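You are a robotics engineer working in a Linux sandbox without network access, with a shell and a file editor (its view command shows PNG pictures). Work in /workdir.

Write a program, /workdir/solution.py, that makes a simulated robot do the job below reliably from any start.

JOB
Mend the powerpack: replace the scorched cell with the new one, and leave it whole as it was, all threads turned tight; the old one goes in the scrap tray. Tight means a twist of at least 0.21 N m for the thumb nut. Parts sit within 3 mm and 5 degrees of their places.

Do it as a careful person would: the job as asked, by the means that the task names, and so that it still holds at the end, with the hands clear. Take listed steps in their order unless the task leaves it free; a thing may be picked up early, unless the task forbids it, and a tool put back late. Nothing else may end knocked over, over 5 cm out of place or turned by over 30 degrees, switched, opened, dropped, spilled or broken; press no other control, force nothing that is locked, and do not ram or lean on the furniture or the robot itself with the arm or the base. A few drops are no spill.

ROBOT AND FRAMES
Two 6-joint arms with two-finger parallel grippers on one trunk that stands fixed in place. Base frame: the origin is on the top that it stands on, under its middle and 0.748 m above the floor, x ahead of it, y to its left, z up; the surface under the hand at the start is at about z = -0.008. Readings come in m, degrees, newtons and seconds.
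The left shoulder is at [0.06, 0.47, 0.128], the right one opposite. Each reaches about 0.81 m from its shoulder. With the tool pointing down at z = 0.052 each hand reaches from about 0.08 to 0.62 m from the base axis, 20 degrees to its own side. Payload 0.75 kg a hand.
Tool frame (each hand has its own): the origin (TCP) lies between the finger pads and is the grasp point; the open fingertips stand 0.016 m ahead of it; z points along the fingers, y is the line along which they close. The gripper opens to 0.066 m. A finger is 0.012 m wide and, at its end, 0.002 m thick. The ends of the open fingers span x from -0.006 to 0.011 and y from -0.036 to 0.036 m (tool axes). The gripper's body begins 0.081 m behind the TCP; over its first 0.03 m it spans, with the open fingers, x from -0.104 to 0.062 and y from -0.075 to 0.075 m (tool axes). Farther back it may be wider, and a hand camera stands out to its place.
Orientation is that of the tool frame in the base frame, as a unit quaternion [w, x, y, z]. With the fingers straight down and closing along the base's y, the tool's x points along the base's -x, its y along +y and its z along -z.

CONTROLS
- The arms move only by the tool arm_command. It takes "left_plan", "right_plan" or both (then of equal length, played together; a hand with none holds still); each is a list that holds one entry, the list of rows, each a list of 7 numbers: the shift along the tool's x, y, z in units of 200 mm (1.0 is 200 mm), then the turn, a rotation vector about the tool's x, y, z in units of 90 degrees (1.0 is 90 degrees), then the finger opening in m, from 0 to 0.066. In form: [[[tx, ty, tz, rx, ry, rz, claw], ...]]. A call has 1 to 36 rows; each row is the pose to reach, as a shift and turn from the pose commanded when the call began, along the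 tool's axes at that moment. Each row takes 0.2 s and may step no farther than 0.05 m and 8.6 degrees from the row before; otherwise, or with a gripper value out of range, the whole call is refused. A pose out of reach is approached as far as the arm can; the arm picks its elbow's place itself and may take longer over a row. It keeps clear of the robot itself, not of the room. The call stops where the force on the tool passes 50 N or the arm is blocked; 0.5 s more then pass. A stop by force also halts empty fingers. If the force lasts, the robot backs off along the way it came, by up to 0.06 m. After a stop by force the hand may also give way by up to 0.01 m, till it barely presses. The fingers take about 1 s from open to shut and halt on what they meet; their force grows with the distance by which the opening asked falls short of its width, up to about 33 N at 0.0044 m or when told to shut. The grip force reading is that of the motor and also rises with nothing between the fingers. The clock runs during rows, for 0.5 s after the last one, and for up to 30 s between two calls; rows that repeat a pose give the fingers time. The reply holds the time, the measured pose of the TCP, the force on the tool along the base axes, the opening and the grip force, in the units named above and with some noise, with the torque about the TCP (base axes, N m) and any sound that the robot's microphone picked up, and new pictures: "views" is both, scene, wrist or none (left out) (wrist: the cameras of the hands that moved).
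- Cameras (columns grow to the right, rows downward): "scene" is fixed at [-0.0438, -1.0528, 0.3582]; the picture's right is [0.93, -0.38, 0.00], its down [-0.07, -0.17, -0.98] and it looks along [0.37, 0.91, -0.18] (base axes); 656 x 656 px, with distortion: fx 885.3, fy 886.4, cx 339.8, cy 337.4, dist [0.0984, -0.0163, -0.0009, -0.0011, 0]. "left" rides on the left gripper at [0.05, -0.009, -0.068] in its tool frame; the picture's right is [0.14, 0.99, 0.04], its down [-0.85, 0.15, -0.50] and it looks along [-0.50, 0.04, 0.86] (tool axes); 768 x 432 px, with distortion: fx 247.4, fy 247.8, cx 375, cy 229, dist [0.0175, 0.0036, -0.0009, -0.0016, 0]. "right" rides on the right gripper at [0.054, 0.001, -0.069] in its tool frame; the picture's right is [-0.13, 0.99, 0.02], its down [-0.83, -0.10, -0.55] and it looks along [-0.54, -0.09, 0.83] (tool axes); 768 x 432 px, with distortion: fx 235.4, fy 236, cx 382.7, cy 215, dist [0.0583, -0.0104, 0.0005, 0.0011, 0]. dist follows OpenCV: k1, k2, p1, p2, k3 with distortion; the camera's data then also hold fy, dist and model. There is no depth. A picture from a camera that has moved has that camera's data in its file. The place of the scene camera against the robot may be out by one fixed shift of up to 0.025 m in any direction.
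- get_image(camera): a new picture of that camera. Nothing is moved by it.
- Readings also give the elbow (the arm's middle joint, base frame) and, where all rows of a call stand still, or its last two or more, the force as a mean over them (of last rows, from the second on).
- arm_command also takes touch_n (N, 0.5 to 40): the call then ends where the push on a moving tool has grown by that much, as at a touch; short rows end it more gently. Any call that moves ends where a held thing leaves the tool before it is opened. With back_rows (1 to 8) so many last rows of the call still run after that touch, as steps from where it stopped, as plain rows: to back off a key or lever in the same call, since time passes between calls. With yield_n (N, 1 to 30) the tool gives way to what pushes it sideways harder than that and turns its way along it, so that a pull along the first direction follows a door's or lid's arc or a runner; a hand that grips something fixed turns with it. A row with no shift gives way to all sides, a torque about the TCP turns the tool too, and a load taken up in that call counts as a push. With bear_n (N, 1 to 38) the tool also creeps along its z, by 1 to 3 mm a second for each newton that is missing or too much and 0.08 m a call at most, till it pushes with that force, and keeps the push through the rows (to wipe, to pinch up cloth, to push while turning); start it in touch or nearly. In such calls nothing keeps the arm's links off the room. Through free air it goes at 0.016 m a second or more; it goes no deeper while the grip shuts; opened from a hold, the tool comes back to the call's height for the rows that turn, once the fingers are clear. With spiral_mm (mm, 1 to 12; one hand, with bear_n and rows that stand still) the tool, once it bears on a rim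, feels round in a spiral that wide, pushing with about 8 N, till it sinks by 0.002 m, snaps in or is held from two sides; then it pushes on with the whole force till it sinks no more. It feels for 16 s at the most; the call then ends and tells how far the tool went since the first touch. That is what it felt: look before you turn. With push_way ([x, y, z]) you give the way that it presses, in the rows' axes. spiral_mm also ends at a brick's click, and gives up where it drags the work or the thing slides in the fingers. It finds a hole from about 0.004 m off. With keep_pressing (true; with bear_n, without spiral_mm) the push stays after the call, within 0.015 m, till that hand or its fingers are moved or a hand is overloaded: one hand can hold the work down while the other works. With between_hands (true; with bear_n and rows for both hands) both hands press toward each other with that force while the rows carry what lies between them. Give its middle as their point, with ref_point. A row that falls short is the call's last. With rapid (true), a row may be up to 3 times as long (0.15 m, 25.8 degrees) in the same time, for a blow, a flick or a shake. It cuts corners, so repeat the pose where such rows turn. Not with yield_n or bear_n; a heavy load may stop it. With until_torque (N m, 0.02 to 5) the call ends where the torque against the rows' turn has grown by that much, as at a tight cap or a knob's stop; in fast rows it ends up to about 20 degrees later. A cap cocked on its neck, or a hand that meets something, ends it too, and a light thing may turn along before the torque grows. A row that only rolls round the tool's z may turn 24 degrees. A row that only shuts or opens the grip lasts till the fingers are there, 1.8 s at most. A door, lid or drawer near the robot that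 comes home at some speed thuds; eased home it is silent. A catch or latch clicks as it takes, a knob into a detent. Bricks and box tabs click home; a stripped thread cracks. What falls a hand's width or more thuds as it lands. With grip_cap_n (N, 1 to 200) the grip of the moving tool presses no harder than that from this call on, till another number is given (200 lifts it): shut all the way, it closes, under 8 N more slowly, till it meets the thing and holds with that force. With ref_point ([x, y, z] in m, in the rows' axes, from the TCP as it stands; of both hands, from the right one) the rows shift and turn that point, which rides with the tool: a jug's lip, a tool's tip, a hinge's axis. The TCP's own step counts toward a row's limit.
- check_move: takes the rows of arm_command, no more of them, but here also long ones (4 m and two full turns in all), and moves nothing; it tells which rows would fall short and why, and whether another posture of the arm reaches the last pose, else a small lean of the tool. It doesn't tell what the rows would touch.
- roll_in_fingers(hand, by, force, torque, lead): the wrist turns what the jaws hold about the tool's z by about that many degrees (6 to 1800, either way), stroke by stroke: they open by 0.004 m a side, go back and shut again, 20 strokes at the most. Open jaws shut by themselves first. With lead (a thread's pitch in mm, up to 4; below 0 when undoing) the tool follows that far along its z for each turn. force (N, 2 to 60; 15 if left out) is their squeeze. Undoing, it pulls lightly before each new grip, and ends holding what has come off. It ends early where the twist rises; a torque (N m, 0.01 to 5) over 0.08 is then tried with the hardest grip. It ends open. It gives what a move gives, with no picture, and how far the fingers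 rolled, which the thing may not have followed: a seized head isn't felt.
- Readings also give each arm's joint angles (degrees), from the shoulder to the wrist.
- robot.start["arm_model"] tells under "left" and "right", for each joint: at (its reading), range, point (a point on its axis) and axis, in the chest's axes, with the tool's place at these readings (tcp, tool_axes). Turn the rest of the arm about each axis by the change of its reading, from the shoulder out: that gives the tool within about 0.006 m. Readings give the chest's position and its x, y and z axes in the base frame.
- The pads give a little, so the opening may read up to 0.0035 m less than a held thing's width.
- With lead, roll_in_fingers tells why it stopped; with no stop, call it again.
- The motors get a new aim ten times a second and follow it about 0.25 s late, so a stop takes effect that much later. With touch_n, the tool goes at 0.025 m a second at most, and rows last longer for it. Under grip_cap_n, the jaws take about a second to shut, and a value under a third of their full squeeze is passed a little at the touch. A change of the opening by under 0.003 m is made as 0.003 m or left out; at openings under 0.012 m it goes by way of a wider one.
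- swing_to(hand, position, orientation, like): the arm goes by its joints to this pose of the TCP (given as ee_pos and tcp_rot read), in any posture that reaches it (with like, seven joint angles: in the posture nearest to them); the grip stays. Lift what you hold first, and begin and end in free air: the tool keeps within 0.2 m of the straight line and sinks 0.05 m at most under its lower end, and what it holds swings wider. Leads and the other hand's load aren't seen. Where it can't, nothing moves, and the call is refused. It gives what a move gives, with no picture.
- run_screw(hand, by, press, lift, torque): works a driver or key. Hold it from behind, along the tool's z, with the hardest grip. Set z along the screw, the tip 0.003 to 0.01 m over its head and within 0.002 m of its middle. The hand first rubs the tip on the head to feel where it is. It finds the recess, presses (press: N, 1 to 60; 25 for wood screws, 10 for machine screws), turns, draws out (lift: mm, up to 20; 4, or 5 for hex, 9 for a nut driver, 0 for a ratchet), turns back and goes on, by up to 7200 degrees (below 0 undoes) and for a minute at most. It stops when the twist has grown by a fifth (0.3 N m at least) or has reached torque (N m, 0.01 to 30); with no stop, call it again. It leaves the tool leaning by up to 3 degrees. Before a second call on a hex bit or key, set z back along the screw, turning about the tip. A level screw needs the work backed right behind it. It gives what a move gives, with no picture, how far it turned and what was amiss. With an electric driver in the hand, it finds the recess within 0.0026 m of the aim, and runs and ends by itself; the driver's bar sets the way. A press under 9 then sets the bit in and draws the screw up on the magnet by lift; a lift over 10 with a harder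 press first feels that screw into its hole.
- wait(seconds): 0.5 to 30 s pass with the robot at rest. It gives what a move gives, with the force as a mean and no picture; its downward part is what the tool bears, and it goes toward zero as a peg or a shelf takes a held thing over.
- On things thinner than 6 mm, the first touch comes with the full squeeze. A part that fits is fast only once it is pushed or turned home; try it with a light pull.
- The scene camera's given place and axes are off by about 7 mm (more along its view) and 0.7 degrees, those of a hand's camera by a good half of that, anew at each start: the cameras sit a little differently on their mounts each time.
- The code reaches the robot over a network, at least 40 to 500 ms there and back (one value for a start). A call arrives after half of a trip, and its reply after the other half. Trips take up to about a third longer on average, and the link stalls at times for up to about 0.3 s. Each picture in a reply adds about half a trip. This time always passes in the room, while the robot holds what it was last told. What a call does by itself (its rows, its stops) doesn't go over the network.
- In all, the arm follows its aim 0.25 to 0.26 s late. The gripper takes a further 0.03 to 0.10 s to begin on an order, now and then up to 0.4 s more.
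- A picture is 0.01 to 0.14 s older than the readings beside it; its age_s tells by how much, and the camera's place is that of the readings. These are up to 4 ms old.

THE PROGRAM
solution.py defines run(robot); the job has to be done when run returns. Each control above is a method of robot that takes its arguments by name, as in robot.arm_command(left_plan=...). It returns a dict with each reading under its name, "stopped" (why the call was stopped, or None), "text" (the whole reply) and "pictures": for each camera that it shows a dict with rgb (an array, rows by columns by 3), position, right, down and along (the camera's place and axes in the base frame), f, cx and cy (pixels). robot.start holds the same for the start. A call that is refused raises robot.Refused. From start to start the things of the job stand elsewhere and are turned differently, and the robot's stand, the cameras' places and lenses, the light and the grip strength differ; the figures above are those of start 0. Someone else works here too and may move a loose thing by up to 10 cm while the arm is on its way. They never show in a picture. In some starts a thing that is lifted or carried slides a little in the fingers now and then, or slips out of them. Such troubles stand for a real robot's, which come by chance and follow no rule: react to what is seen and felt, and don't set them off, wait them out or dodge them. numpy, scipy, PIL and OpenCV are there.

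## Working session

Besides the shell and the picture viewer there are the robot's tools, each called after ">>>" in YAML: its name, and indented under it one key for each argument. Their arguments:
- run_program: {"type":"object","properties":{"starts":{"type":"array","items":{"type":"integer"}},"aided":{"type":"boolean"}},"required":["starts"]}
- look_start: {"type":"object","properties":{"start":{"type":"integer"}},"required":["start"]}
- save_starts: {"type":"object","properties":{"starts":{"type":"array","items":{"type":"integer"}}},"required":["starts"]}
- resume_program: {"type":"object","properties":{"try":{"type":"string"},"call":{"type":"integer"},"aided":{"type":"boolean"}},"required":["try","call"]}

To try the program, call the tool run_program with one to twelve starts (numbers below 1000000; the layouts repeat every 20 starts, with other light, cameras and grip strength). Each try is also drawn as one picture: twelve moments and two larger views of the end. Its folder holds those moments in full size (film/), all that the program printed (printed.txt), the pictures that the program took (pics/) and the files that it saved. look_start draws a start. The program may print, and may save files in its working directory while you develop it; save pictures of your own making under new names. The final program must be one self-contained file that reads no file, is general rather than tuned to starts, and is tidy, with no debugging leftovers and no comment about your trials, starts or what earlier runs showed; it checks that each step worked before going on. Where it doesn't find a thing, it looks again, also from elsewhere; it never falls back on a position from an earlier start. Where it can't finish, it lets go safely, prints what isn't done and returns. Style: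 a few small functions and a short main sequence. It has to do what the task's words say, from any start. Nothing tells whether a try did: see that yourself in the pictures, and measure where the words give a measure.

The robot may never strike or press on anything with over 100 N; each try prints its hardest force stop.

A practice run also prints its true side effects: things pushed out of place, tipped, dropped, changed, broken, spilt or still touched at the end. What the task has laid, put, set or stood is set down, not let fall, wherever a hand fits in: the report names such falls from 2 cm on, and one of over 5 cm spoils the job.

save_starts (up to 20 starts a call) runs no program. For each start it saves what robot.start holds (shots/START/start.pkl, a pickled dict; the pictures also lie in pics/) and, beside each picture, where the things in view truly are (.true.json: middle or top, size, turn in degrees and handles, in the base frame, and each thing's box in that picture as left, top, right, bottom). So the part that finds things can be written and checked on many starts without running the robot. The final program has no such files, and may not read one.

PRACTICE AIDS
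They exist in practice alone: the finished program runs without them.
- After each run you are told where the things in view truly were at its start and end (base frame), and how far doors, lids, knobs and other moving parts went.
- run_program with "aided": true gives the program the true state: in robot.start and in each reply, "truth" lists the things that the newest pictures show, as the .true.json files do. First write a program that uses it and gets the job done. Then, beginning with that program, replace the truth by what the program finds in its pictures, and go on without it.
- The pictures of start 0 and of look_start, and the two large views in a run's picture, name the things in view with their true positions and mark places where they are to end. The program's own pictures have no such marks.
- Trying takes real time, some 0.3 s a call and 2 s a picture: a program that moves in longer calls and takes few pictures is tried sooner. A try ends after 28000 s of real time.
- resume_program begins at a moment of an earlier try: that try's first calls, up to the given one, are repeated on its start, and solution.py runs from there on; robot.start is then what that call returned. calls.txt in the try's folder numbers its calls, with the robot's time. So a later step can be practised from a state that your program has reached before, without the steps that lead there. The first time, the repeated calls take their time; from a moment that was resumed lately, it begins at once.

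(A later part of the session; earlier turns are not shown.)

```bash
cd /workdir; sh dev/build.sh; wc -l src/*.py dev/mend.py; cat dev/build.sh; cat src/10_geometry.py src/20_shapes.py
```

```text
   108 src/10_geometry.py
   244 src/20_shapes.py
   236 src/30_vision.py
   249 src/40_arm.py
    66 src/45_calib.py
   237 src/50_bench.py
   139 src/55_survey.py
   351 src/60_skills.py
   122 src/70_job.py
  1752 dev/mend.py
  3504 total
cd /workdir && cat src/*.py > dev/mend.py
"""Mend the powerpack: strip it down, swap the scorched cell and build it up again.

Things are found by fitting edge models to the hand cameras' pictures. Each arm
is first calibrated on the pack, as its readings are some degrees off.
Poses are 4x4 matrices in metres; shapes are given in millimetres.
"""
from collections import namedtuple
from copy import copy
from functools import lru_cache
from itertools import product

import cv2
import numpy as np
from numpy.linalg import inv, norm
from scipy.ndimage import distance_transform_edt, grey_opening, map_coordinates
from scipy.optimize import least_squares
from scipy.spatial import ConvexHull
from scipy.spatial.transform import Rotation

MM = 0.001
DEG = np.pi / 180
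OPEN = 0.066
VOXEL = 0.01
AXES = np.arange(-0.15, 0.8, VOXEL), np.arange(-0.63, 0.72, VOXEL), np.arange(0, 0.5, VOXEL)
CHANCE = np.random.default_rng(0)


class Trouble(Exception):
    """A step did not work out."""


class Stopped(Trouble):
    """A motion was cut short."""


# ---------------------------------------------------------------- geometry

def pose(place=(0, 0, 0), turn=(0, 0, 0)):
    T = np.eye(4)
    T[:3, :3] = cv2.Rodrigues(np.array(turn, float))[0]
    T[:3, 3] = place
    return T


def flat(x=0.0, y=0.0, z=0.0, yaw=0.0):
    return pose((x, y, z), (0, 0, yaw))


def down(place, yaw=0.0, lean=0.0):
    """A hand that points down, its camera facing along yaw, leaning that way."""
    return flat(*place, yaw) @ pose(turn=(0, np.pi - lean, 0))


def twist(T):
    return np.r_[T[:3, 3], Rotation.from_matrix(T[:3, :3]).as_rotvec()]


def carry(T, points):
    return np.asarray(points) @ T[:3, :3].T + T[:3, 3]


def lattice(*axes):
    return np.stack(np.meshgrid(*axes, indexing="ij"), -1).reshape(-1, len(axes))


def voxel(points):
    return (points - [axis[0] for axis in AXES]) / VOXEL


def unit(v):
    return v / np.maximum(norm(v, axis=-1, keepdims=True), 1e-12)


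def wrap(angle, period=2 * np.pi):
    return (angle + period / 2) % period - period / 2


def yaw_of(T):
    return np.arctan2(T[1, 0], T[0, 0])


def tilt_of(T):
    return np.arccos(np.clip(T[2, 2], -1, 1))


def level(T, z=None):
    return flat(T[0, 3], T[1, 3], T[2, 3] if z is None else z, yaw_of(T))


def apart(A, B):
    return norm(A[:2, 3] - B[:2, 3])


def gap_between(A, B):
    """The shift and turn from A to B in base axes."""
    return np.r_[B[:3, 3] - A[:3, 3], Rotation.from_matrix(B[:3, :3] @ A[:3, :3].T).as_rotvec()]


def stride(A, B):
    """How far two poses lie apart on the table, a turn counting as at the end of the pack."""
    return norm(gap_between(A, B) * (1, 1, 0, 0, 0, 0.1))


def between(A, B, share):
    step = twist(inv(A) @ B) * share
    return A @ pose(step[:3], step[3:])


# ---------------------------------------------------------------- shapes

def ring(radius, x=0.0, y=0.0, corners=24):
    a = (np.arange(corners) + 0.5) * 2 * np.pi / corners
    return np.c_[x + radius * np.cos(a), y + radius * np.sin(a)]


def rect(length, width, x=0.0, y=0.0):
    return np.array([(1, 1), (-1, 1), (-1, -1), (1, -1)]) * (length / 2, width / 2) + (x, y)


def prism(outline, foot, top, rounding=0.0, creases=False):
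    """A convex solid: its planes, and its edges (ends, both faces' normals, crease flag, radius)."""
    n = len(outline)
    low, high = (np.c_[outline, np.full(n, z)] * MM for z in (foot, top))
    up = np.tile((0, 0, 1.0), (n, 1))
    side = unit(np.cross(np.roll(low, -1, 0) - low, up))
    planes = np.r_[np.c_[side, (side * low).sum(1)], [(0, 0, 1, top * MM), (0, 0, -1, -foot * MM)]]
    planes[:, 3] -= 0.3 * rounding * MM
    flag, radius = np.full(n, creases), np.full(n, rounding * MM)
    return planes, np.r_[np.c_[high, np.roll(high, -1, 0), up, side, flag, radius],
                         np.c_[low, np.roll(low, -1, 0), -up, side, flag, radius],
                         np.c_[low, high, side, np.roll(side, 1, 0), flag & (n <= 8), radius * (n == 4)]]


def mark(outline, z, facing=1.0):
    """An outline on a face, such as the rim of a hole."""
    points = np.c_[outline, np.full(len(outline), z)] * MM
    normal = np.tile((0, 0, facing), (len(outline), 1))
    return None, np.c_[points, np.roll(points, -1, 0), normal, normal, np.tile((1, 0), (len(outline), 1))]


def hull(points):
    """A convex solid whose edges are not looked for."""
    points = np.array(points) * MM
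    planes = np.unique(ConvexHull(points).equations.round(7), axis=0)
    return planes * (1, 1, 1, -1), np.c_[points, points, np.zeros((len(points), 8))]


def fingers(gap):
    """The fingers' bulk, with the outline of their tips as the hand's camera sees it."""
    bulk = ([(11, -1, 15.5), (-1, -1, 15.5), (11.5, 2.5, 15.5), (-1, 2.5, 15.5), (20, 20, -25),
             (20, 2.5, -25), (-32, 7, -75), (-32, 45, -75), (20, 45, -75), (20, 7, -75)],
            [(20, 6, -22), (20, 22, -22), (27, 42, -36), (27, 8, -36), (30, 48, -75), (30, 7, -75),
             (-8, 48, -75), (-8, 10, -22)])
    lines = (((8.9, 0, 14.3), (-1.1, 0, 14.3)), ((-1.1, 0, 14.3), (-14.6, 3.6, -25)),
             ((8.9, 1.1, 14.3), (13.5, 10.7, -8)))
    both = [lambda p, side=side: (np.array(p) + (0, gap / 2 / MM, 0)) * (1, side, 1) for side in (1, -1)]
    edges = [np.r_[put(line).ravel() * MM, 1, 0, 0, 1, 0, 0, 1, 0] for put in both for line in lines]
    return [hull(put(points)) for put in both for points in bulk], [(None, np.array(edges))]


def holes(z):
    return [mark(ring(3.4, x), z) for x in STUDS]


def moved(pieces, x=0.0, z=0.0):
    shift = np.array([x, 0, z]) * MM
    return [(None if planes is None else np.c_[planes[:, :3], planes[:, 3] + planes[:, :3] @ shift],
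             edges + np.r_[shift, shift, np.zeros(8)]) for planes, edges in pieces]


ENDS = (1, -1)
STUDS = (88.0, -88.0)
STUD_TOP = 129.5
SEATS = (np.arange(6) - 2.5) * 25
SHAPES = {
    "base": [prism(rect(220, 72), 0, 10, 0.7)] + [prism(ring(2.45, x), 10, 129.2) for x in STUDS]
            + [prism(ring(11.3, x), 10, 28) for x in SEATS],
    "bar": [prism(rect(196, 36), 0, 8, 0.6, True), mark(rect(140, 8.1), 8)] + holes(8),
    "pad": [prism(rect(196, 36), 0, 10, 0.6, True)] + holes(10),
    "board": [prism(rect(196, 40), 0, 3, 1.3)] + [prism(ring(7, x), 3, 13, 0, True) for x in STUDS] + holes(13)
             + [prism(rect(16, 30, 55 * e), 3, 12.2, 0.4, True) for e in ENDS]
             + [prism(rect(14, 22, 20 * e), 3, 10.1, 0.3) for e in ENDS],
    "hood": [prism(rect(212, 56), 0, 99, 0.7, True)] + holes(99),
    "handle": [prism(rect(85, 24), 22.4, 34, 3.1)] + [prism(rect(11.6, 24, 48.4 * e), 0, 34, 3) for e in ENDS]
              + [prism(rect(50, 24, 79 * e), 0, 8, 1.2) for e in ENDS] + holes(8),
    "nut": [prism(ring(14.5, corners=8), 4, 17, 0, True), prism(ring(7.4), 0, 4, 0, True), mark(ring(3.2), 17)],
    "cell": [prism(ring(9), 0.5, 63, 0.7), mark(ring(7.25), 64), mark(ring(3.8), 64.8)],
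    "stud": [prism(ring(2.9), 0, 11.8)],
    "tray": [(None, prism(rect(135, 96), 0, 29)[1])]
            + [hull(lattice(xs, ys, (0, 29)) * (e, e, 1))
               for e in ENDS for xs, ys in (((64, 67), (-48, 48)), ((-67, 67), (45, 48)))],
    "mast": [prism(ring(48), -10, 50), prism(ring(30), 50, 120)]
            + [prism(rect(100, 70, 65 - 0.8 * z), z, z + 50) for z in range(120, 450, 50)],
    "arm's foot": [prism(rect(320, 215, -50), -10, 15), prism(ring(75), 15, 80), prism(ring(50), 80, 300)],
}
SHAPES["old cell"] = SHAPES["cell"]
ON_PACK = dict(SHAPES, nut=[prism(ring(13.9), 4, 17), mark(ring(3.2), 17)])

# A thing is pinched at a height, the fingers first opening wider by the clearance.
# It may be pinched at several places along it, and a plate also edgewise, at another height.
# The board is too thin for a firm hold, so it is taken by one of its components.
Pinch = namedtuple("Pinch", "height clearance symmetry places edge", defaults=(1, (0,), 0))
PINCHES = {
    "bar": Pinch(8.5, 16, 1, (0, 32, -32, 65, -65), 4), "pad": Pinch(10, 16, 1, (0, 32, -32, 65, -65), 5),
    "board": Pinch(11, 11, 1, (-20, 20, -55, 55), 5.5), "handle": Pinch(23, 18, 1, (0, 23, -23, 48, -48), 28),
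    "hood": Pinch(76, 14, 1, (0, 20, -20, 40, -40)), "pack": Pinch(90, 14), "nut": Pinch(10.5, 9, 8),
    "cell": Pinch(44, 14, 18, (0, -12, -24)), "old cell": Pinch(44, 14, 18, (0, -12, -24)),
}


class Body:
    """A rigid thing: convex solids and edges, a pose, a size factor and its home (x, z) on the pack."""

    support = 0.35  # the share of its edges that a picture has to show
    floor = -1.0  # the height of the table under it
    ground = None  # the map of the places where it can get to
    free = 0.0  # how far a nut is sure to turn before it bears
    astray = False  # whether it has left the place where it was last seen or put

    def __init__(self, kind, T=np.eye(4), size=1.0, pieces=None, home=None):
        self.kind, self.T, self.size, self.home = kind, T, size, home
        self.shape(pieces or SHAPES[kind])

    def shape(self, pieces):
        self.pieces = pieces
        self.solids = [planes for planes, _ in pieces if planes is not None]
        self.boxes = [(edges[:, :3].min(0), edges[:, :3].max(0)) for planes, edges in pieces if planes is not None]
        self.edges = np.vstack([edges for _, edges in pieces])

    def filling(self, counts=(7, 2, 3), margin=-6 * MM):
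        """A lattice that fills its bounding box, in its own frame."""
        corners = self.edges[:, :3]
        return lattice(*map(np.linspace, corners.min(0) - margin, corners.max(0) + margin, counts))

    def core(self):
        """Points inside it, in its own frame; only the handle fills little of its bounding box."""
        if self.kind != "handle":
            return self.filling()
        points = self.filling((15, 2, 3))
        return points[self.distance(self.world(points)) < 3.5 * MM]

    def may_lie_at(self, points):
        return np.ones(len(points), bool) if self.ground is None else sample(self.ground, voxel(points)[:, 1::-1]) > 0

    @property
    def pinch(self):
        return PINCHES[self.kind]

    @property
    def middle(self):
        return self.world(self.filling().mean(0))

    def foot(self, T):
        """The height of its lowest point at that pose."""
        return carry(T, self.edges[:, :3] * self.size)[:, 2].min()

    def extent(self, hold):
        """From where to where it reaches between the fingertips of a hand that holds it so."""
        points = lattice([3 * MM], np.arange(-0.04, 0.04, 0.1 * MM), np.arange(-4, 15) * MM)
        return np.quantile(points[self.distance(carry(self.T @ hold, points)) == 0, 1], (0, 1))

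    def likelihood(self, others):
        """Things sink neither into the table nor into each other, and only a nut is as likely overturned as not."""
        sunk = max(self.floor - 4 * MM - self.foot(self.T), 0)
        points = self.world(self.core())
        inside = sum((other.distance(points) == 0).mean() for other in others) + 1 - self.may_lie_at(points).mean()
        socket = 0.34 * (self.kind == "cell" and tilt_of(self.T) < 10 * DEG)
        return np.exp(-sunk / 0.03 - 2 * max(inside - socket, 0) - 0.1 * tilt_of(self.T) * (self.kind != "nut"))

    def tumbles(self, T):
        """The pose rolled over in steps, and lying squarely on the table; the nut also faces all ways."""
        centre = pose(self.filling().mean(0) * self.size)
        turns = np.radians(lattice((0, 90, 180, 270), range(0, 180, 22) if self.kind == "nut" else [0]))
        lying = [level(T @ centre) @ flat(yaw=yaw) @ pose(turn=(roll, 0, 0)) @ inv(centre) for roll, yaw in turns]
        rolled = [T @ centre @ pose(turn=(roll * DEG, 0, 0)) @ inv(centre) for roll in range(0, 360, 30)]
        return rolled + [flat(z=self.floor - self.foot(guess)) @ guess for guess in lying]

    def patches(self):
        """Kinds of colour, each with the points that show it."""
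        return [(self.kind, self.core())]

    def local(self, points):
        return carry(inv(self.T), points) / self.size

    def world(self, points):
        return carry(self.T, np.asarray(points) * self.size)

    def distance(self, points):
        """How near each point comes to the boxes round its pieces."""
        points = self.local(points)
        return self.size * np.min([norm(points - points.clip(*box), axis=-1) for box in self.boxes], axis=0)

    def hides(self, eye, points):
        """Which of the points lie behind this body as seen from the eye."""
        eye = self.local(eye)
        rays = self.local(points) - eye
        hidden = np.zeros(len(points), bool)
        for planes in self.solids:
            slope = rays @ planes[:, :3].T + 1e-15
            meets = (planes[:, 3] - 0.3 * MM - planes[:, :3] @ eye) / slope
            hidden |= np.where(slope < 0, meets, 0).max(1) < np.where(slope > 0, meets, 1).min(1)
        return hidden

    def outline(self, eye, spacing):
        """Points and directions, in its own frame, along the edges that face the eye."""
        eye, edges = self.local(eye), self.edges
        sight, one, two = eye - edges[:, :3], edges[:, 6:9], edges[:, 9:12]
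        facing = sum((sight * normal).sum(1) > 0 for normal in (one, two))
        rim = unit(np.cross(sight, edges[:, 3:6] - edges[:, :3]))
        outward = unit(np.where(facing[:, None] == 1, rim * (rim * (one + two)).sum(1, keepdims=True), one + two))
        ends = edges[:, :6] + np.tile(edges[:, 13:] * (outward - one - two), 2)
        first, last = np.hsplit(ends[(facing == 1) | (facing * edges[:, 12] > 0)], 2)
        lengths = norm(unit(first - eye) - unit(last - eye), axis=1)
        starts = np.r_[0, np.cumsum(lengths)]
        along = np.arange(spacing / 2, starts[-1], spacing)
        k = np.searchsorted(starts, along) - 1
        spans = last[k] - first[k]
        return first[k] + spans * ((along - starts[k]) / lengths[k])[:, None], unit(spans)


class Pack(Body):
    """The base together with the parts that sit on it at present."""

    def __init__(self):
        super().__init__("pack", pieces=SHAPES["base"])
        self.cells = [Body("cell", home=(x, 10)) for x in SEATS]
        self.layers = [Body(kind, home=(0, z))
                       for kind, z in (("bar", 75), ("pad", 83), ("board", 93), ("hood", 10), ("handle", 109))]
        self.nuts = [Body("nut", home=(x, 117)) for x in STUDS]
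        self.stack(self.cells + self.layers + self.nuts)

    def stack(self, parts):
        self.parts, self.support = parts, 0.52 if self.layers[0] in parts else 0.42
        self.shape(SHAPES["base"] + [piece for part in parts for piece in moved(ON_PACK[part.kind], *part.home)])

    def patches(self):
        covers = [k for k, part in enumerate(self.parts) if part in self.layers[:4]]
        return [(part.kind, part.filling() + np.insert(part.home, 1, 0) * MM) for part in self.parts[covers[-1]:]] \
            if covers else [("base", Body("base", pieces=SHAPES["base"][:1]).filling())]

    def seat(self, part):
        x, z = np.array(part.home) * MM * self.size
        return self.T @ flat(x, 0, z)

    def seats(self, part):
        """Whether the part lies in its seat; a nut may ride on the top of its stud."""
        gap = gap_between(self.seat(part), part.T)
        in_line = part.pinch.symmetry > 1 or abs(wrap(gap[5], np.pi)) < 4 * DEG
        low = gap[2] < (12 if part in self.nuts else 5) * MM
        return in_line and low and norm(gap[:2]) < 5 * MM and tilt_of(part.T) < 12 * DEG
```

```bash
cd /workdir; cat src/30_vision.py src/40_arm.py
```

```text
# ---------------------------------------------------------------- vision

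STANDING = np.array([20 * MM, 20 * MM, 3 * MM, 0.5 * DEG, 0.5 * DEG, 20 * DEG])
UNCALIBRATED = np.repeat([20 * MM, 6 * DEG], 3)
TUMBLED = np.repeat([20 * MM, 20 * DEG], 3)

COLOURS = {  # hue and its spread in degrees, least saturation, range of brightness against the table
    "hood": (18, 25, 0.35, 0.2, 9), "tray": (0, 30, 0.35, 0.3, 9),
    "bar": (355, 25, 0.3, 0.3, 9), "pad": (52, 25, 0.3, 0.3, 9), "board": (222, 30, 0.4, 0.3, 9),
    "cell": (155, 35, 0.25, 0.15, 1.2), "old cell": (22, 24, 0.12, 0, 0.7), "handle": (0, 180, 0, 0, 0.6),
    "base": (0, 180, 0, 0, 0.7), "nut": (0, 180, 0, 0.7, 9),
}


class View:
    """One picture with its camera's pose, the table's colour in it and the bodies that block its sight."""

    def __init__(self, picture, T=None):
        self.picture, self.T, self.table, self.blinds = picture, T, None, []
        self.known = np.zeros(picture["rgb"].shape[:2], np.uint8)
        self.dist = np.array(picture.get("dist", np.zeros(5)), float)
        self.focal = np.array([picture["f"], picture.get("fy", picture["f"])])
        self.centre = np.array([picture["cx"], picture["cy"]])

    @property
    def eye(self):
        return self.T[:3, 3]

    @property
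    @lru_cache(6)
    def rgb(self):
        return cv2.GaussianBlur(self.picture["rgb"].astype(np.float32), (0, 0), 0.7)

    def project(self, points):
        seen = (points - self.eye) @ self.T[:3, :3]
        depth = np.maximum(seen[..., 2], 1e-4)
        x, y = seen[..., 0] / depth, seen[..., 1] / depth
        k1, k2, p1, p2, _ = self.dist
        r = np.minimum(x * x + y * y, 3.5)
        grow = 1 + k1 * r + k2 * r * r + 2 * np.clip(p1 * y + p2 * x, -0.1, 0.1)
        return np.stack([x * grow + p2 * r, y * grow + p1 * r], -1) * self.focal + self.centre

    def read(self, image, points):
        return sample(image, self.project(points))

    def shows(self, points, bodies=()):
        pixels = self.project(points)
        shown = ((pixels > 4) & (pixels < np.array(self.known.shape[::-1]) - 5)).all(-1)
        for body in self.blinds + list(bodies):
            shown[shown] = ~body.hides(self.eye, points[shown])
        return shown

    def account_for(self, bodies):
        """Mark the edges that belong to these bodies, so that they count little toward another."""
        self.known[:] = 0
        for body in bodies:
            points = body.world(body.outline(self.eye, 3 / self.focal[0])[0])
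            for pixel in self.project(points[self.shows(points, bodies)]).round().astype(int):
                cv2.circle(self.known, pixel.tolist(), 3, 1, -1)

    def edges_near(self, body, others, reach):
        """The body's edge points in sight, their normals, and the places and strengths of edges along these."""
        points, ways = body.outline(self.eye, 3 / self.focal[0])
        shown = self.shows(body.world(points), [body, *others])
        points, ways = points[shown], ways[shown]
        pixels = self.project(body.world(points))
        tangent = unit(self.project(body.world(points + 1e-4 * ways)) - pixels)
        normal = tangent[:, ::-1] * (1, -1)
        steps = np.arange(-reach - 2, reach + 3.0)
        grid = pixels[:, None] + steps[:, None] * normal[:, None]
        profile = sum(sample(self.rgb, grid + k * tangent[:, None]) for k in (-1.5, 0, 1.5)) / 3
        slope = norm(profile[:, 2:] - profile[:, :-2], axis=2)
        contrast = norm(np.log((profile[:, 3:-1] + 30) / (profile[:, 1:-3] + 30)), axis=2)
        a, b, c = slope[:, :-2], slope[:, 1:-1], slope[:, 2:]
        peak = (b > a) & (b >= c)
        offsets = steps[2:-2] + np.where(peak, (a - c) / np.minimum(a - 2 * b + c, -1e-6) / 2, 0)
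        strengths = peak * np.clip(5 * contrast - 0.2, 0, 1) * (1 - 0.7 * sample(self.known, grid[:, 2:-2]))
        return points, normal, (pixels * normal).sum(1)[:, None] + offsets, strengths

    def pulls(self, body, spread, points, normal, places, strengths):
        """A row for each edge point: how it moves with the body's pose, its miss and its weight."""
        nudged = body.world(points) + 1e-5 * np.r_[np.zeros((1, 3)), body.T[:3, :3].T][:, None]
        across = (self.project(nudged) * normal).sum(-1)
        slopes, misses = (across[1:] - across[0]).T / 1e-5, places - across[0][:, None]
        weights = strengths * np.exp(-(misses / spread) ** 2 / 2)
        best = np.arange(len(points)), weights.argmax(1)
        return np.c_[np.c_[slopes, np.cross(points * body.size, slopes), misses[best]] / (2 * spread), weights[best]]

    @property
    @lru_cache(4)
    def bare(self):
        """The mask of the bare table top."""
        tint = np.log((cv2.GaussianBlur(self.rgb, (0, 0), 0.8) + 5) / (self.table + 5))
        alike = (tint.std(2) < 0.045) & (tint.mean(2) > -0.8)
        return cv2.morphologyEx(alike.astype(np.float32), cv2.MORPH_OPEN, np.ones((5, 5)))

    @lru_cache(12)
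    def coloured(self, kind):
        hue, spread, saturation, darkest, brightest = COLOURS[kind]
        hsv = cv2.cvtColor(self.rgb, cv2.COLOR_RGB2HSV)
        brightness = np.cbrt(((self.rgb + 5) / (self.table + 5)).prod(2))
        mask = ((np.abs(wrap(hsv[..., 0] - hue, 360)) <= spread) & (hsv[..., 1] >= saturation)
                & (brightness > darkest) & (brightness < brightest))
        return np.pad((mask * (1 - self.bare))[1:-1, 1:-1], 1)

    def colour_share(self, body, others=()):
        """How much of the body shows its colours; a body that is mostly hidden gets little."""
        shares = []
        for kind, points in body.patches():
            shown = self.shows(body.world(points), others)
            hits = self.read(self.coloured(kind), body.world(points))
            shares.append(hits[shown].sum() / max(shown.sum(), len(shown) / 2))
        return np.mean(shares)

    def probes(self, body):
        """Groups of the body's points, each with the mask on which it should lie."""
        groups = [(self.coloured(kind), points) for kind, points in body.patches()]
        groups += [(1 - self.bare, body.core()),
                   ((1 - groups[0][0] + 2 * self.bare) / 3, body.filling((5, 2, 2), 6 * MM))]
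        return [(cv2.GaussianBlur(mask, (0, 0), 2) + 0.02, points) for mask, points in groups]


def fit(views, body, others, slack):
    """Draw the body's edges onto the pictures'; returns the share of them that found support."""
    first, prior = body.T, np.diag(slack ** -2.0)
    for reach in (9, 5, 3, 2):
        edges = [view.edges_near(body, others, reach) for view in views]
        for spread in reach * np.array([0.6, 0.5, 0.4, 0.35]):
            pulls = np.vstack([view.pulls(body, spread, *near) for view, near in zip(views, edges)])
            sums = pulls[:, :6].T @ (pulls[:, :7] * pulls[:, 7:])
            step = np.linalg.solve(sums[:, :6] + prior, sums[:, 6] - prior @ twist(inv(first) @ body.T))
            body.T = body.T @ pose(step[:3], step[3:])
    return pulls[:, 7].sum() / (len(pulls) + 4 * len(views)) * (len(pulls) >= 10)


def wrong_way_up(views, cell):
    """Whether a sound cell's pose has its ends mixed up: its foot is green like its sleeve, its cap is not."""
    doubt = 0.0
    for view, end in product(views, ENDS):
        points = cell.world(np.insert(ring(3), 2, 32 + 32 * end, axis=1) * MM)
        facing = max(end * unit(view.eye - points[0]) @ cell.T[:3, 2] - 0.2, 0)
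        doubt += end * facing * view.shows(points) @ (view.read(view.coloured("cell"), points) - 0.5)
    return doubt > 0


def match(views, body, guesses, others, slack, by_colour=False, strict=True):
    """Fit from each guess and move the body to the best outcome. Returns its score, 0 if none will do."""
    outcomes = [(0.0, body.T)]
    for k, guess in enumerate(guesses):
        body.T = guess
        edges = fit(views, body, others, slack) + 0.02 * (k == 0)
        if edges > body.support * strict and not (by_colour and body.kind == "cell" and wrong_way_up(views, body)):
            if by_colour:
                colours = max(view.colour_share(body, others) for view in views)
                edges *= colours ** 0.3 * (colours > 0.25) * body.likelihood(others)
            outcomes.append((edges, body.T))
    score, body.T = max(outcomes, key=lambda outcome: outcome[0])
    return score


def search(views, body, others, radius, slack):
    """The likeliest poses near the body's last place: trial poses climb onto its colours."""
    centre, tumbled = body.filling().mean(0), slack is TUMBLED
    probes = {view: view.probes(body) for view in views}

    def score(trials):
        turns = Rotation.from_euler("xyz", trials[:, 3:]).inv().as_matrix() * body.size
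        return sum(np.prod([sample(mask, view.project((points - centre) @ turns + trials[:, None, :3])).mean(1)
                            for mask, points in probes[view]], axis=0) for view in views)

    span = np.arange(-radius, radius, 0.01)
    heights = np.arange(0, 0.13, 0.018) if tumbled else np.linspace(-0.7, 0.7, 3) * slack[2]
    seeds = lattice(span, span, heights) + body.middle
    seeds = seeds[body.may_lie_at(seeds)]
    seeds = seeds[sum(view.shows(seeds) * view.read(probes[view][0][0], seeds) for view in views) > 0.4 * len(views)]
    angles = CHANCE.uniform(0, 7, (1600, 3)) * (tumbled, 0, 1) + (tilt_of(body.T), 0, 0)
    trials = np.c_[CHANCE.choice(np.r_[seeds, [body.middle]], 1600), angles]
    trials = trials[np.argsort(-score(trials))[:400]]
    scores, strides = score(trials), (0.015, 0.015, 0.01 * tumbled, 0.5 * tumbled, 0.15 * tumbled, 0.4)
    for share in np.geomspace(1, 0.05, 40):
        tried = trials + CHANCE.normal(size=trials.shape) * strides * share
        new = score(tried)
        trials[new > scores], scores = tried[new > scores], np.maximum(new, scores)
    found = []
    while len(found) < 3 and scores.max() > 0.02:
        best = trials[scores.argmax()]
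        scores[norm(trials[:, :3] - best[:3], axis=1) < 0.025] = 0
        if body.may_lie_at(best[None, :3]) and all(other.distance(best[:3]) > MM for other in others):
            found.append(pose(best[:3], Rotation.from_euler("xyz", best[3:]).as_rotvec()) @ pose(-centre * body.size))
    return found


def find(views, body, others=(), radius=0.15, slack=STANDING, hints=()):
    """Seek the body at its last place and round it, then round the best outcome; returns the score."""
    last, vary = body.T, body.tumbles if slack is TUMBLED else around
    for view in views:
        view.account_for(others)
    places = [last, *hints, *search(views, body, others, radius, slack)]
    scores = [0, match(views, body, [guess for T in places for guess in vary(T)], others, slack, True, strict=False)]
    reach = 0.8 * body.edges[:, 0].max()  # long edges say nothing of the place along them
    while scores[-1] > scores[-2] + 0.03:
        nudges = [flat(x) for x in np.arange(-reach, reach, 6 * MM)]
        nudges += [pose(*np.split(step, 2)) for step in CHANCE.normal(size=(12, 6)) * slack / 4]
        guesses = vary(body.T) + [body.T @ nudge for nudge in nudges]
        scores.append(match(views, body, guesses, others, slack, True, strict=False))
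    score = match(views, body, [body.T], others, slack, True)
    body.T = body.T @ flat(yaw=np.pi * (body.T[:3, 0] @ last[:3, 0] < 0)) if score else last
    return score


def find_tumbled(views, body, others, radius, hints):
    """Seek a part that may stand as it did or lie in any other way."""
    standing, lying = copy(body), copy(body)
    standing.T = level(body.T, body.floor)
    lying.T = standing.T @ pose((0, 0, body.edges[:, 1].max() * body.size), (np.pi / 2, 0, 0))
    find(views, standing, others, radius)
    hints = [standing.T, *search(views, lying, others, radius, STANDING), *hints]
    return find(views, body, others, radius, TUMBLED, hints)


def sample(image, pixels):
    grid = np.resize(np.clip(pixels, -9, 9999).astype(np.float32), (pixels.size // 200 + 1, 100, 2))
    values = cv2.remap(image, grid, None, cv2.INTER_LINEAR, borderMode=cv2.BORDER_REPLICATE)
    return np.resize(values, pixels.shape[:-1] + image.shape[2:])


def camera_pose(picture):
    axes = np.array([picture["right"], picture["down"], picture["along"]], float).T
    return pose(picture["position"], Rotation.from_matrix(axes).as_rotvec())


def around(T, spread=4 * MM):
    """The pose and four neighbours of it, as first guesses."""
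    return [T] + [T @ flat(x * spread, y * spread) for x, y in product(ENDS, ENDS)]


# ---------------------------------------------------------------- arms

JOINTS = [0, 1, 3, 4, 5, 6]
SHOULDER, ROLL = np.eye(6)[[1, 5]]
NEAR, REACH = 0.25, 0.585  # of the wrist from the shoulder; any nearer, and the elbow swings out behind the table
PRESS = 1.35 * DEG
STIFFNESS = 200.0  # of the shoulder and the elbow, in N m a radian
PAYLOAD = 7.0
SHAKE = np.array([0.7, 0.0, -1.2, 1.2, 1.5, 1.4]) * DEG


class Arm:
    """One arm: its kinematics, its calibration and its motions, in true poses."""

    def __init__(self, robot, side, lean):
        self.robot, self.side, self.lean, start = robot, side, lean, robot.start
        model, chest = start["arm_model"][side], np.array(start["chest position"])
        self.zero = np.radians(model["at"])[JOINTS]
        self.limits = np.radians(model["range"])[JOINTS]
        self.limits[4, 0] = 8 * DEG  # the wrist cannot pass through its stretched pose
        self.points = np.array(model["point"])[JOINTS] + chest
        self.axes = unit(np.array(model["axis"])[JOINTS])
        self.tool = pose(model["tcp"] + chest, Rotation.from_matrix(np.array(model["tool_axes"]).T).as_rotvec())
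        self.points[5], self.axes[5] = self.tool[:3, 3], self.tool[:3, 2] * np.sign(self.axes[5] @ self.tool[:3, 2])
        self.shoulder = self.points[1]
        self.inward = -np.sign(self.shoulder[1])
        self.errors, self.table_colour = np.zeros(15), None
        self.mount = inv(self.read_pose(start)) @ camera_pose(start["pictures"][side])
        self.claw, self.span, self.load, self.grip = OPEN, 0.0, None, None
        self.note(start)
        self.aim = self.q

    def forward(self, q):
        """The tool's pose as the motors read it, and its Jacobian."""
        T, axes, points = np.eye(4), [], []
        for axis, point, angle in zip(self.axes, self.points, q - self.zero):
            axes.append(T[:3, :3] @ axis)
            points.append(carry(T, point))
            hinge = pose(turn=axis * angle)
            hinge[:3, 3] = point - hinge[:3, :3] @ point
            T = T @ hinge
        T = T @ self.tool
        return T, np.c_[np.cross(axes, T[:3, 3] - points), axes].T

    def true(self, q):
        return pose(self.errors[6:9]) @ self.forward(q + self.errors[:6])[0]

    def camera(self, q):
        return self.true(q) @ pose(self.errors[9:12], self.errors[12:15]) @ self.mount

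    def bearing(self, place):
        return np.arctan2(place[1] - self.shoulder[1], place[0] - self.shoulder[0])

    def out(self, turn, radius, z):
        """The place at that radius from the shoulder, turned from ahead toward the other arm."""
        return np.r_[self.shoulder[:2] + radius * np.array([np.cos(turn), self.inward * np.sin(turn)]), z]

    def wrist(self, T):
        """The way from the shoulder to the wrist."""
        return carry(T, (0, 0, -0.2)) - self.shoulder

    def within(self, T, z, radius=REACH):
        """The pose at that height, with the wrist drawn in to the radius, or as the arm's length demands."""
        T = flat(z=z - T[2, 3]) @ T
        wrist = self.wrist(T)
        span = max(NEAR, min(norm(wrist[:2]), radius, np.sqrt(REACH ** 2 - wrist[2] ** 2)))
        return flat(*(unit(wrist[:2]) * span - wrist[:2])) @ T

    def aloft(self, T, z, radius=REACH):
        """The joints for the pose at that height and within that radius, leaning less if need be; or None."""
        options = (T @ pose(turn=share * np.cross((0, 0, 1), -T[2, :3])) for share in (0, 0.3, 0.6, 1))
        solutions = (self.joints(self.within(option, z, radius), 0) for option in options)
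        return next((q for q in solutions if q is not None), None)

    def joints(self, T, margin=2 * DEG):
        """The joint readings that put the hand truly at T, or None."""
        goal, bearing = pose(-self.errors[6:9]) @ T, self.bearing(T[:3, 3])
        roll = wrap(bearing - np.arctan2(-T[0, 1], T[1, 1]))
        q = np.array([self.inward * bearing, 0.3, 1.2, 0, 1.5, self.inward * roll])
        for _ in range(16):
            now, jacobian = self.forward(q)
            miss = gap_between(now, goal)
            if np.abs(miss).max() < 1e-5:
                q -= self.errors[:6]
                return q if (np.abs(q - self.limits.mean(1)) < np.ptp(self.limits, axis=1) / 2 - margin).all() else None
            step = np.linalg.solve(jacobian.T @ jacobian + 1e-7 * np.eye(6), jacobian.T @ miss)
            q += step * min(1, 0.6 / np.abs(step).max())
        return None

    def solve(self, T):
        q = self.joints(T)
        if q is None:
            raise Trouble(f"the {self.side} hand cannot reach {T[:3, 3].round(3)}")
        return q

    def read_pose(self, reply):
        w, x, y, z = reply[self.side + "_tcp_rot"]
        return pose(reply[self.side + "_ee_pos"], Rotation.from_quat([x, y, z, w]).as_rotvec())

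    def note(self, reply):
        """Take in the readings; the tool's place sharpens the coarse joint angles."""
        q = np.radians(reply[self.side + "_joint angles"])[JOINTS]
        now, jacobian = self.forward(q)
        trust = np.repeat([10.0, 1.2], 3)
        self.q = q + np.linalg.lstsq(np.r_[jacobian * trust[:, None], np.eye(6)],
                                     np.r_[gap_between(now, self.read_pose(reply)) * trust, np.zeros(6)], rcond=None)[0]
        self.reply, self.gap = reply, reply[self.side + "_finger_gap"]

    @property
    def hand(self):
        return self.true(self.q)

    def play(self, aims, claws=None, **options):
        """Command the joint aims, one a row."""
        claws = np.clip(claws or [self.claw] * len(aims), 0, OPEN).tolist()
        self.claw = claws[-1]
        for first in range(0, len(aims), 36):
            batch, origin = aims[first:first + 36], inv(self.forward(self.aim)[0])
            steps = [twist(origin @ self.forward(q)[0]) / np.repeat([0.2, np.pi / 2], 3) for q in batch]
            plan = [[step.tolist() + [claw] for step, claw in zip(steps, claws[first:])]]
            self.note(self.robot.arm_command(**{self.side + "_plan": plan}, **options))
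            self.aim = batch[-1]
            why = self.reply["stopped"] or "out of reach" * ("out of reach" in self.reply["text"])
            if why:
                self.anchor()
                raise Stopped(why)

    def anchor(self):
        """Command the present pose in absolute terms, since rows only give steps."""
        self.aim, T = self.q, self.forward(self.q)[0]
        x, y, z, w = Rotation.from_matrix(T[:3, :3]).as_quat().tolist()
        self.note(self.robot.swing_to(hand=self.side, position=T[:3, 3].tolist(), orientation=[w, x, y, z]))

    def set_claw(self, opening):
        self.play([self.poised()] * 3, [self.claw, opening, opening])

    def holds(self):
        """Whether the fingers are shut on something as wide as the span that they went for."""
        return self.claw == 0 and abs(self.gap + MM - self.span) < min(3.5 * MM, self.span / 2)

    def lead(self, q, ways=0.0):
        """How far the aims lie off joints that move these ways, by their sag and their friction."""
        radius = norm(self.forward(q)[0][:2, 3] - self.shoulder[:2])
        return np.radians(np.array([0, 0.33 - 3.5 * radius, -0.5, 0.06, 0.1, 0])
                          + np.array([0.13, 0.3 + 1.65 * radius, 0.5, 0.15, 0.25, 0.1]) * ways)

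    def poised(self):
        """The aim that leaves every joint in the middle of its friction."""
        return self.q + self.lead(self.q)

    def steady(self, bear=0.0):
        """The present aim, but for the shoulder: it bears down by a share of its friction."""
        return self.aim + SHOULDER * (self.q + self.lead(self.q, bear) - self.aim)

    def rests(self):
        """Whether something bears the hand up."""
        return self.aim[1] - self.steady(1)[1] > 0.75 * DEG

    def follow(self, path, pace=0.03):
        """Go along joint waypoints, easing in and out; pace is about the metres a row."""
        path = np.vstack([np.linspace(a, b, 8) for a, b in zip([self.q, *path], path)])
        steps = np.array([self.forward(a)[1] @ (b - a) for a, b in zip(path, path[1:])])
        marks = np.r_[0, np.cumsum(np.maximum(norm(steps[:, :3], axis=1), 0.32 * norm(steps[:, 3:], axis=1)) + 1e-9)]
        speeds = []
        while sum(speeds) < marks[-1]:
            speeds.insert(len(speeds) // 2, min(pace, 0.003 * (len(speeds) + 1)))
        along = np.cumsum(speeds) / sum(speeds) * marks[-1]
        lead, last, aims = np.clip(self.aim - self.q, self.lead(self.q, -1), self.lead(self.q, 1)), self.q, []
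        for q in np.array([np.interp(along, marks, column) for column in path.T]).T:
            lead = lead + (self.lead(q, np.sign(q - last)) - lead) * np.minimum(0.6, np.abs(q - last) / (0.4 * DEG))
            aims.append(q + lead)
            last = q
        self.play(aims + aims[-1:])

    def slide(self, T):
        """Go slowly and in a straight line."""
        count = int(norm(self.hand[:3, 3] - T[:3, 3]) / 0.02) + 1
        self.follow([self.solve(between(self.hand, T, k / count)) for k in range(1, count + 1)], 0.008)

    def haul(self, T):
        """Drag a heavy thing to T, bearing part of its weight; the aim runs ahead by what the hand falls short."""
        ahead = np.zeros(6)
        for _ in range(4):
            shares = np.linspace(0, 1, int(stride(self.hand, T) / 0.007) + 3)
            path = [self.solve(between(self.hand, T, share)) for share in shares]
            ways = np.sign(path[-1] - path[0])
            self.play([q + self.lead(q, ways) + PAYLOAD * self.forward(q)[1][2] / STIFFNESS + ahead for q in path])
            if stride(self.hand, T) < 0.004:
                return
            miss = np.clip(gap_between(self.hand, T), *np.outer(ENDS[::-1], (0.012, 0.012, 0, 0, 0, 0.1)))
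            ahead += np.linalg.solve(self.forward(self.q)[1], miss)

    def look(self):
        view = View(self.robot.get_image(camera=self.side)["pictures"][self.side])
        view.q, view.gap = self.q, self.gap
        if self.load:
            self.load.T = self.hand @ self.grip
        return self.place(view)

    def place(self, view):
        """Give the view its pose by the present calibration."""
        view.T, view.table = self.camera(view.q), self.table_colour
        view.blinds = [Body("fingers", self.true(view.q), pieces=fingers(view.gap)[0])]
        return view

    def hover(self, goal, height):
        """The goal's joints with only the shoulder raised."""
        return self.solve(goal) - SHOULDER * height / norm(goal[:2, 3] - self.shoulder[:2])

    def landing(self, goal, point):
        """The joints at which the shoulder alone brings the hand's point to its goal's height."""
        q = self.q.copy()
        for _ in range(3):
            now = carry(self.true(q), point)
            q[1] += (now[2] - carry(goal, point)[2]) / norm(now[:2] - self.shoulder[:2])
        return q

    def settle(self, goal, point=(0, 0, 0), tolerance=0.5 * MM, tries=6):
        """Shake the sticky joints into place, so that lowering the shoulder alone leads to the goal."""
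        target, lead, middle = self.solve(goal), self.lead(self.q), self.poised()
        for attempt in range(tries):
            q = self.landing(goal, point)
            now, jacobian = self.true(q), self.forward(q + self.errors[:6])[1]
            jacobian[:3] += np.cross(jacobian[3:].T, now[:3, :3] @ point).T
            miss = gap_between(now @ pose(point), goal @ pose(point))
            if norm(miss[3:5]) > 0.9 * DEG and attempt < tries - 3 or norm(miss[:2]) > 3 * MM:
                wanted, moving = target, SHAKE != 0
            else:
                wanted = q + np.r_[0, 0, 0, np.linalg.solve(jacobian[[0, 1, 5], 3:], miss[[0, 1, 5]])]
                moving = np.abs(wanted - q) * (0, 0, 0, 0.2, 0.2, 0.1) > tolerance
            if not moving.any():
                return
            middle = np.where(moving, wanted + lead, middle)
            self.play([middle + moving * SHAKE * (-1) ** k * (1 - k / 9) for k in range(10)])
            lead += moving * 0.3 * (wanted - self.q)

    def dip(self, goal, point=(0, 0, 0), press=-0.5 * DEG):
        """Lower the shoulder alone to the goal's height, or till the hand rests; press is an angle beyond."""
        start = self.steady()
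        end = self.steady(1) + self.landing(goal, point) - self.q + press * SHOULDER
        for _ in range(4):
            self.play([*np.linspace(start, end, int(abs(end[1] - start[1]) / (0.4 * DEG)) + 2), end])
            missing = self.landing(goal, point) - self.q
            if missing[1] < 0.1 * DEG or self.rests():
                return
            start, end = end, end + missing
```

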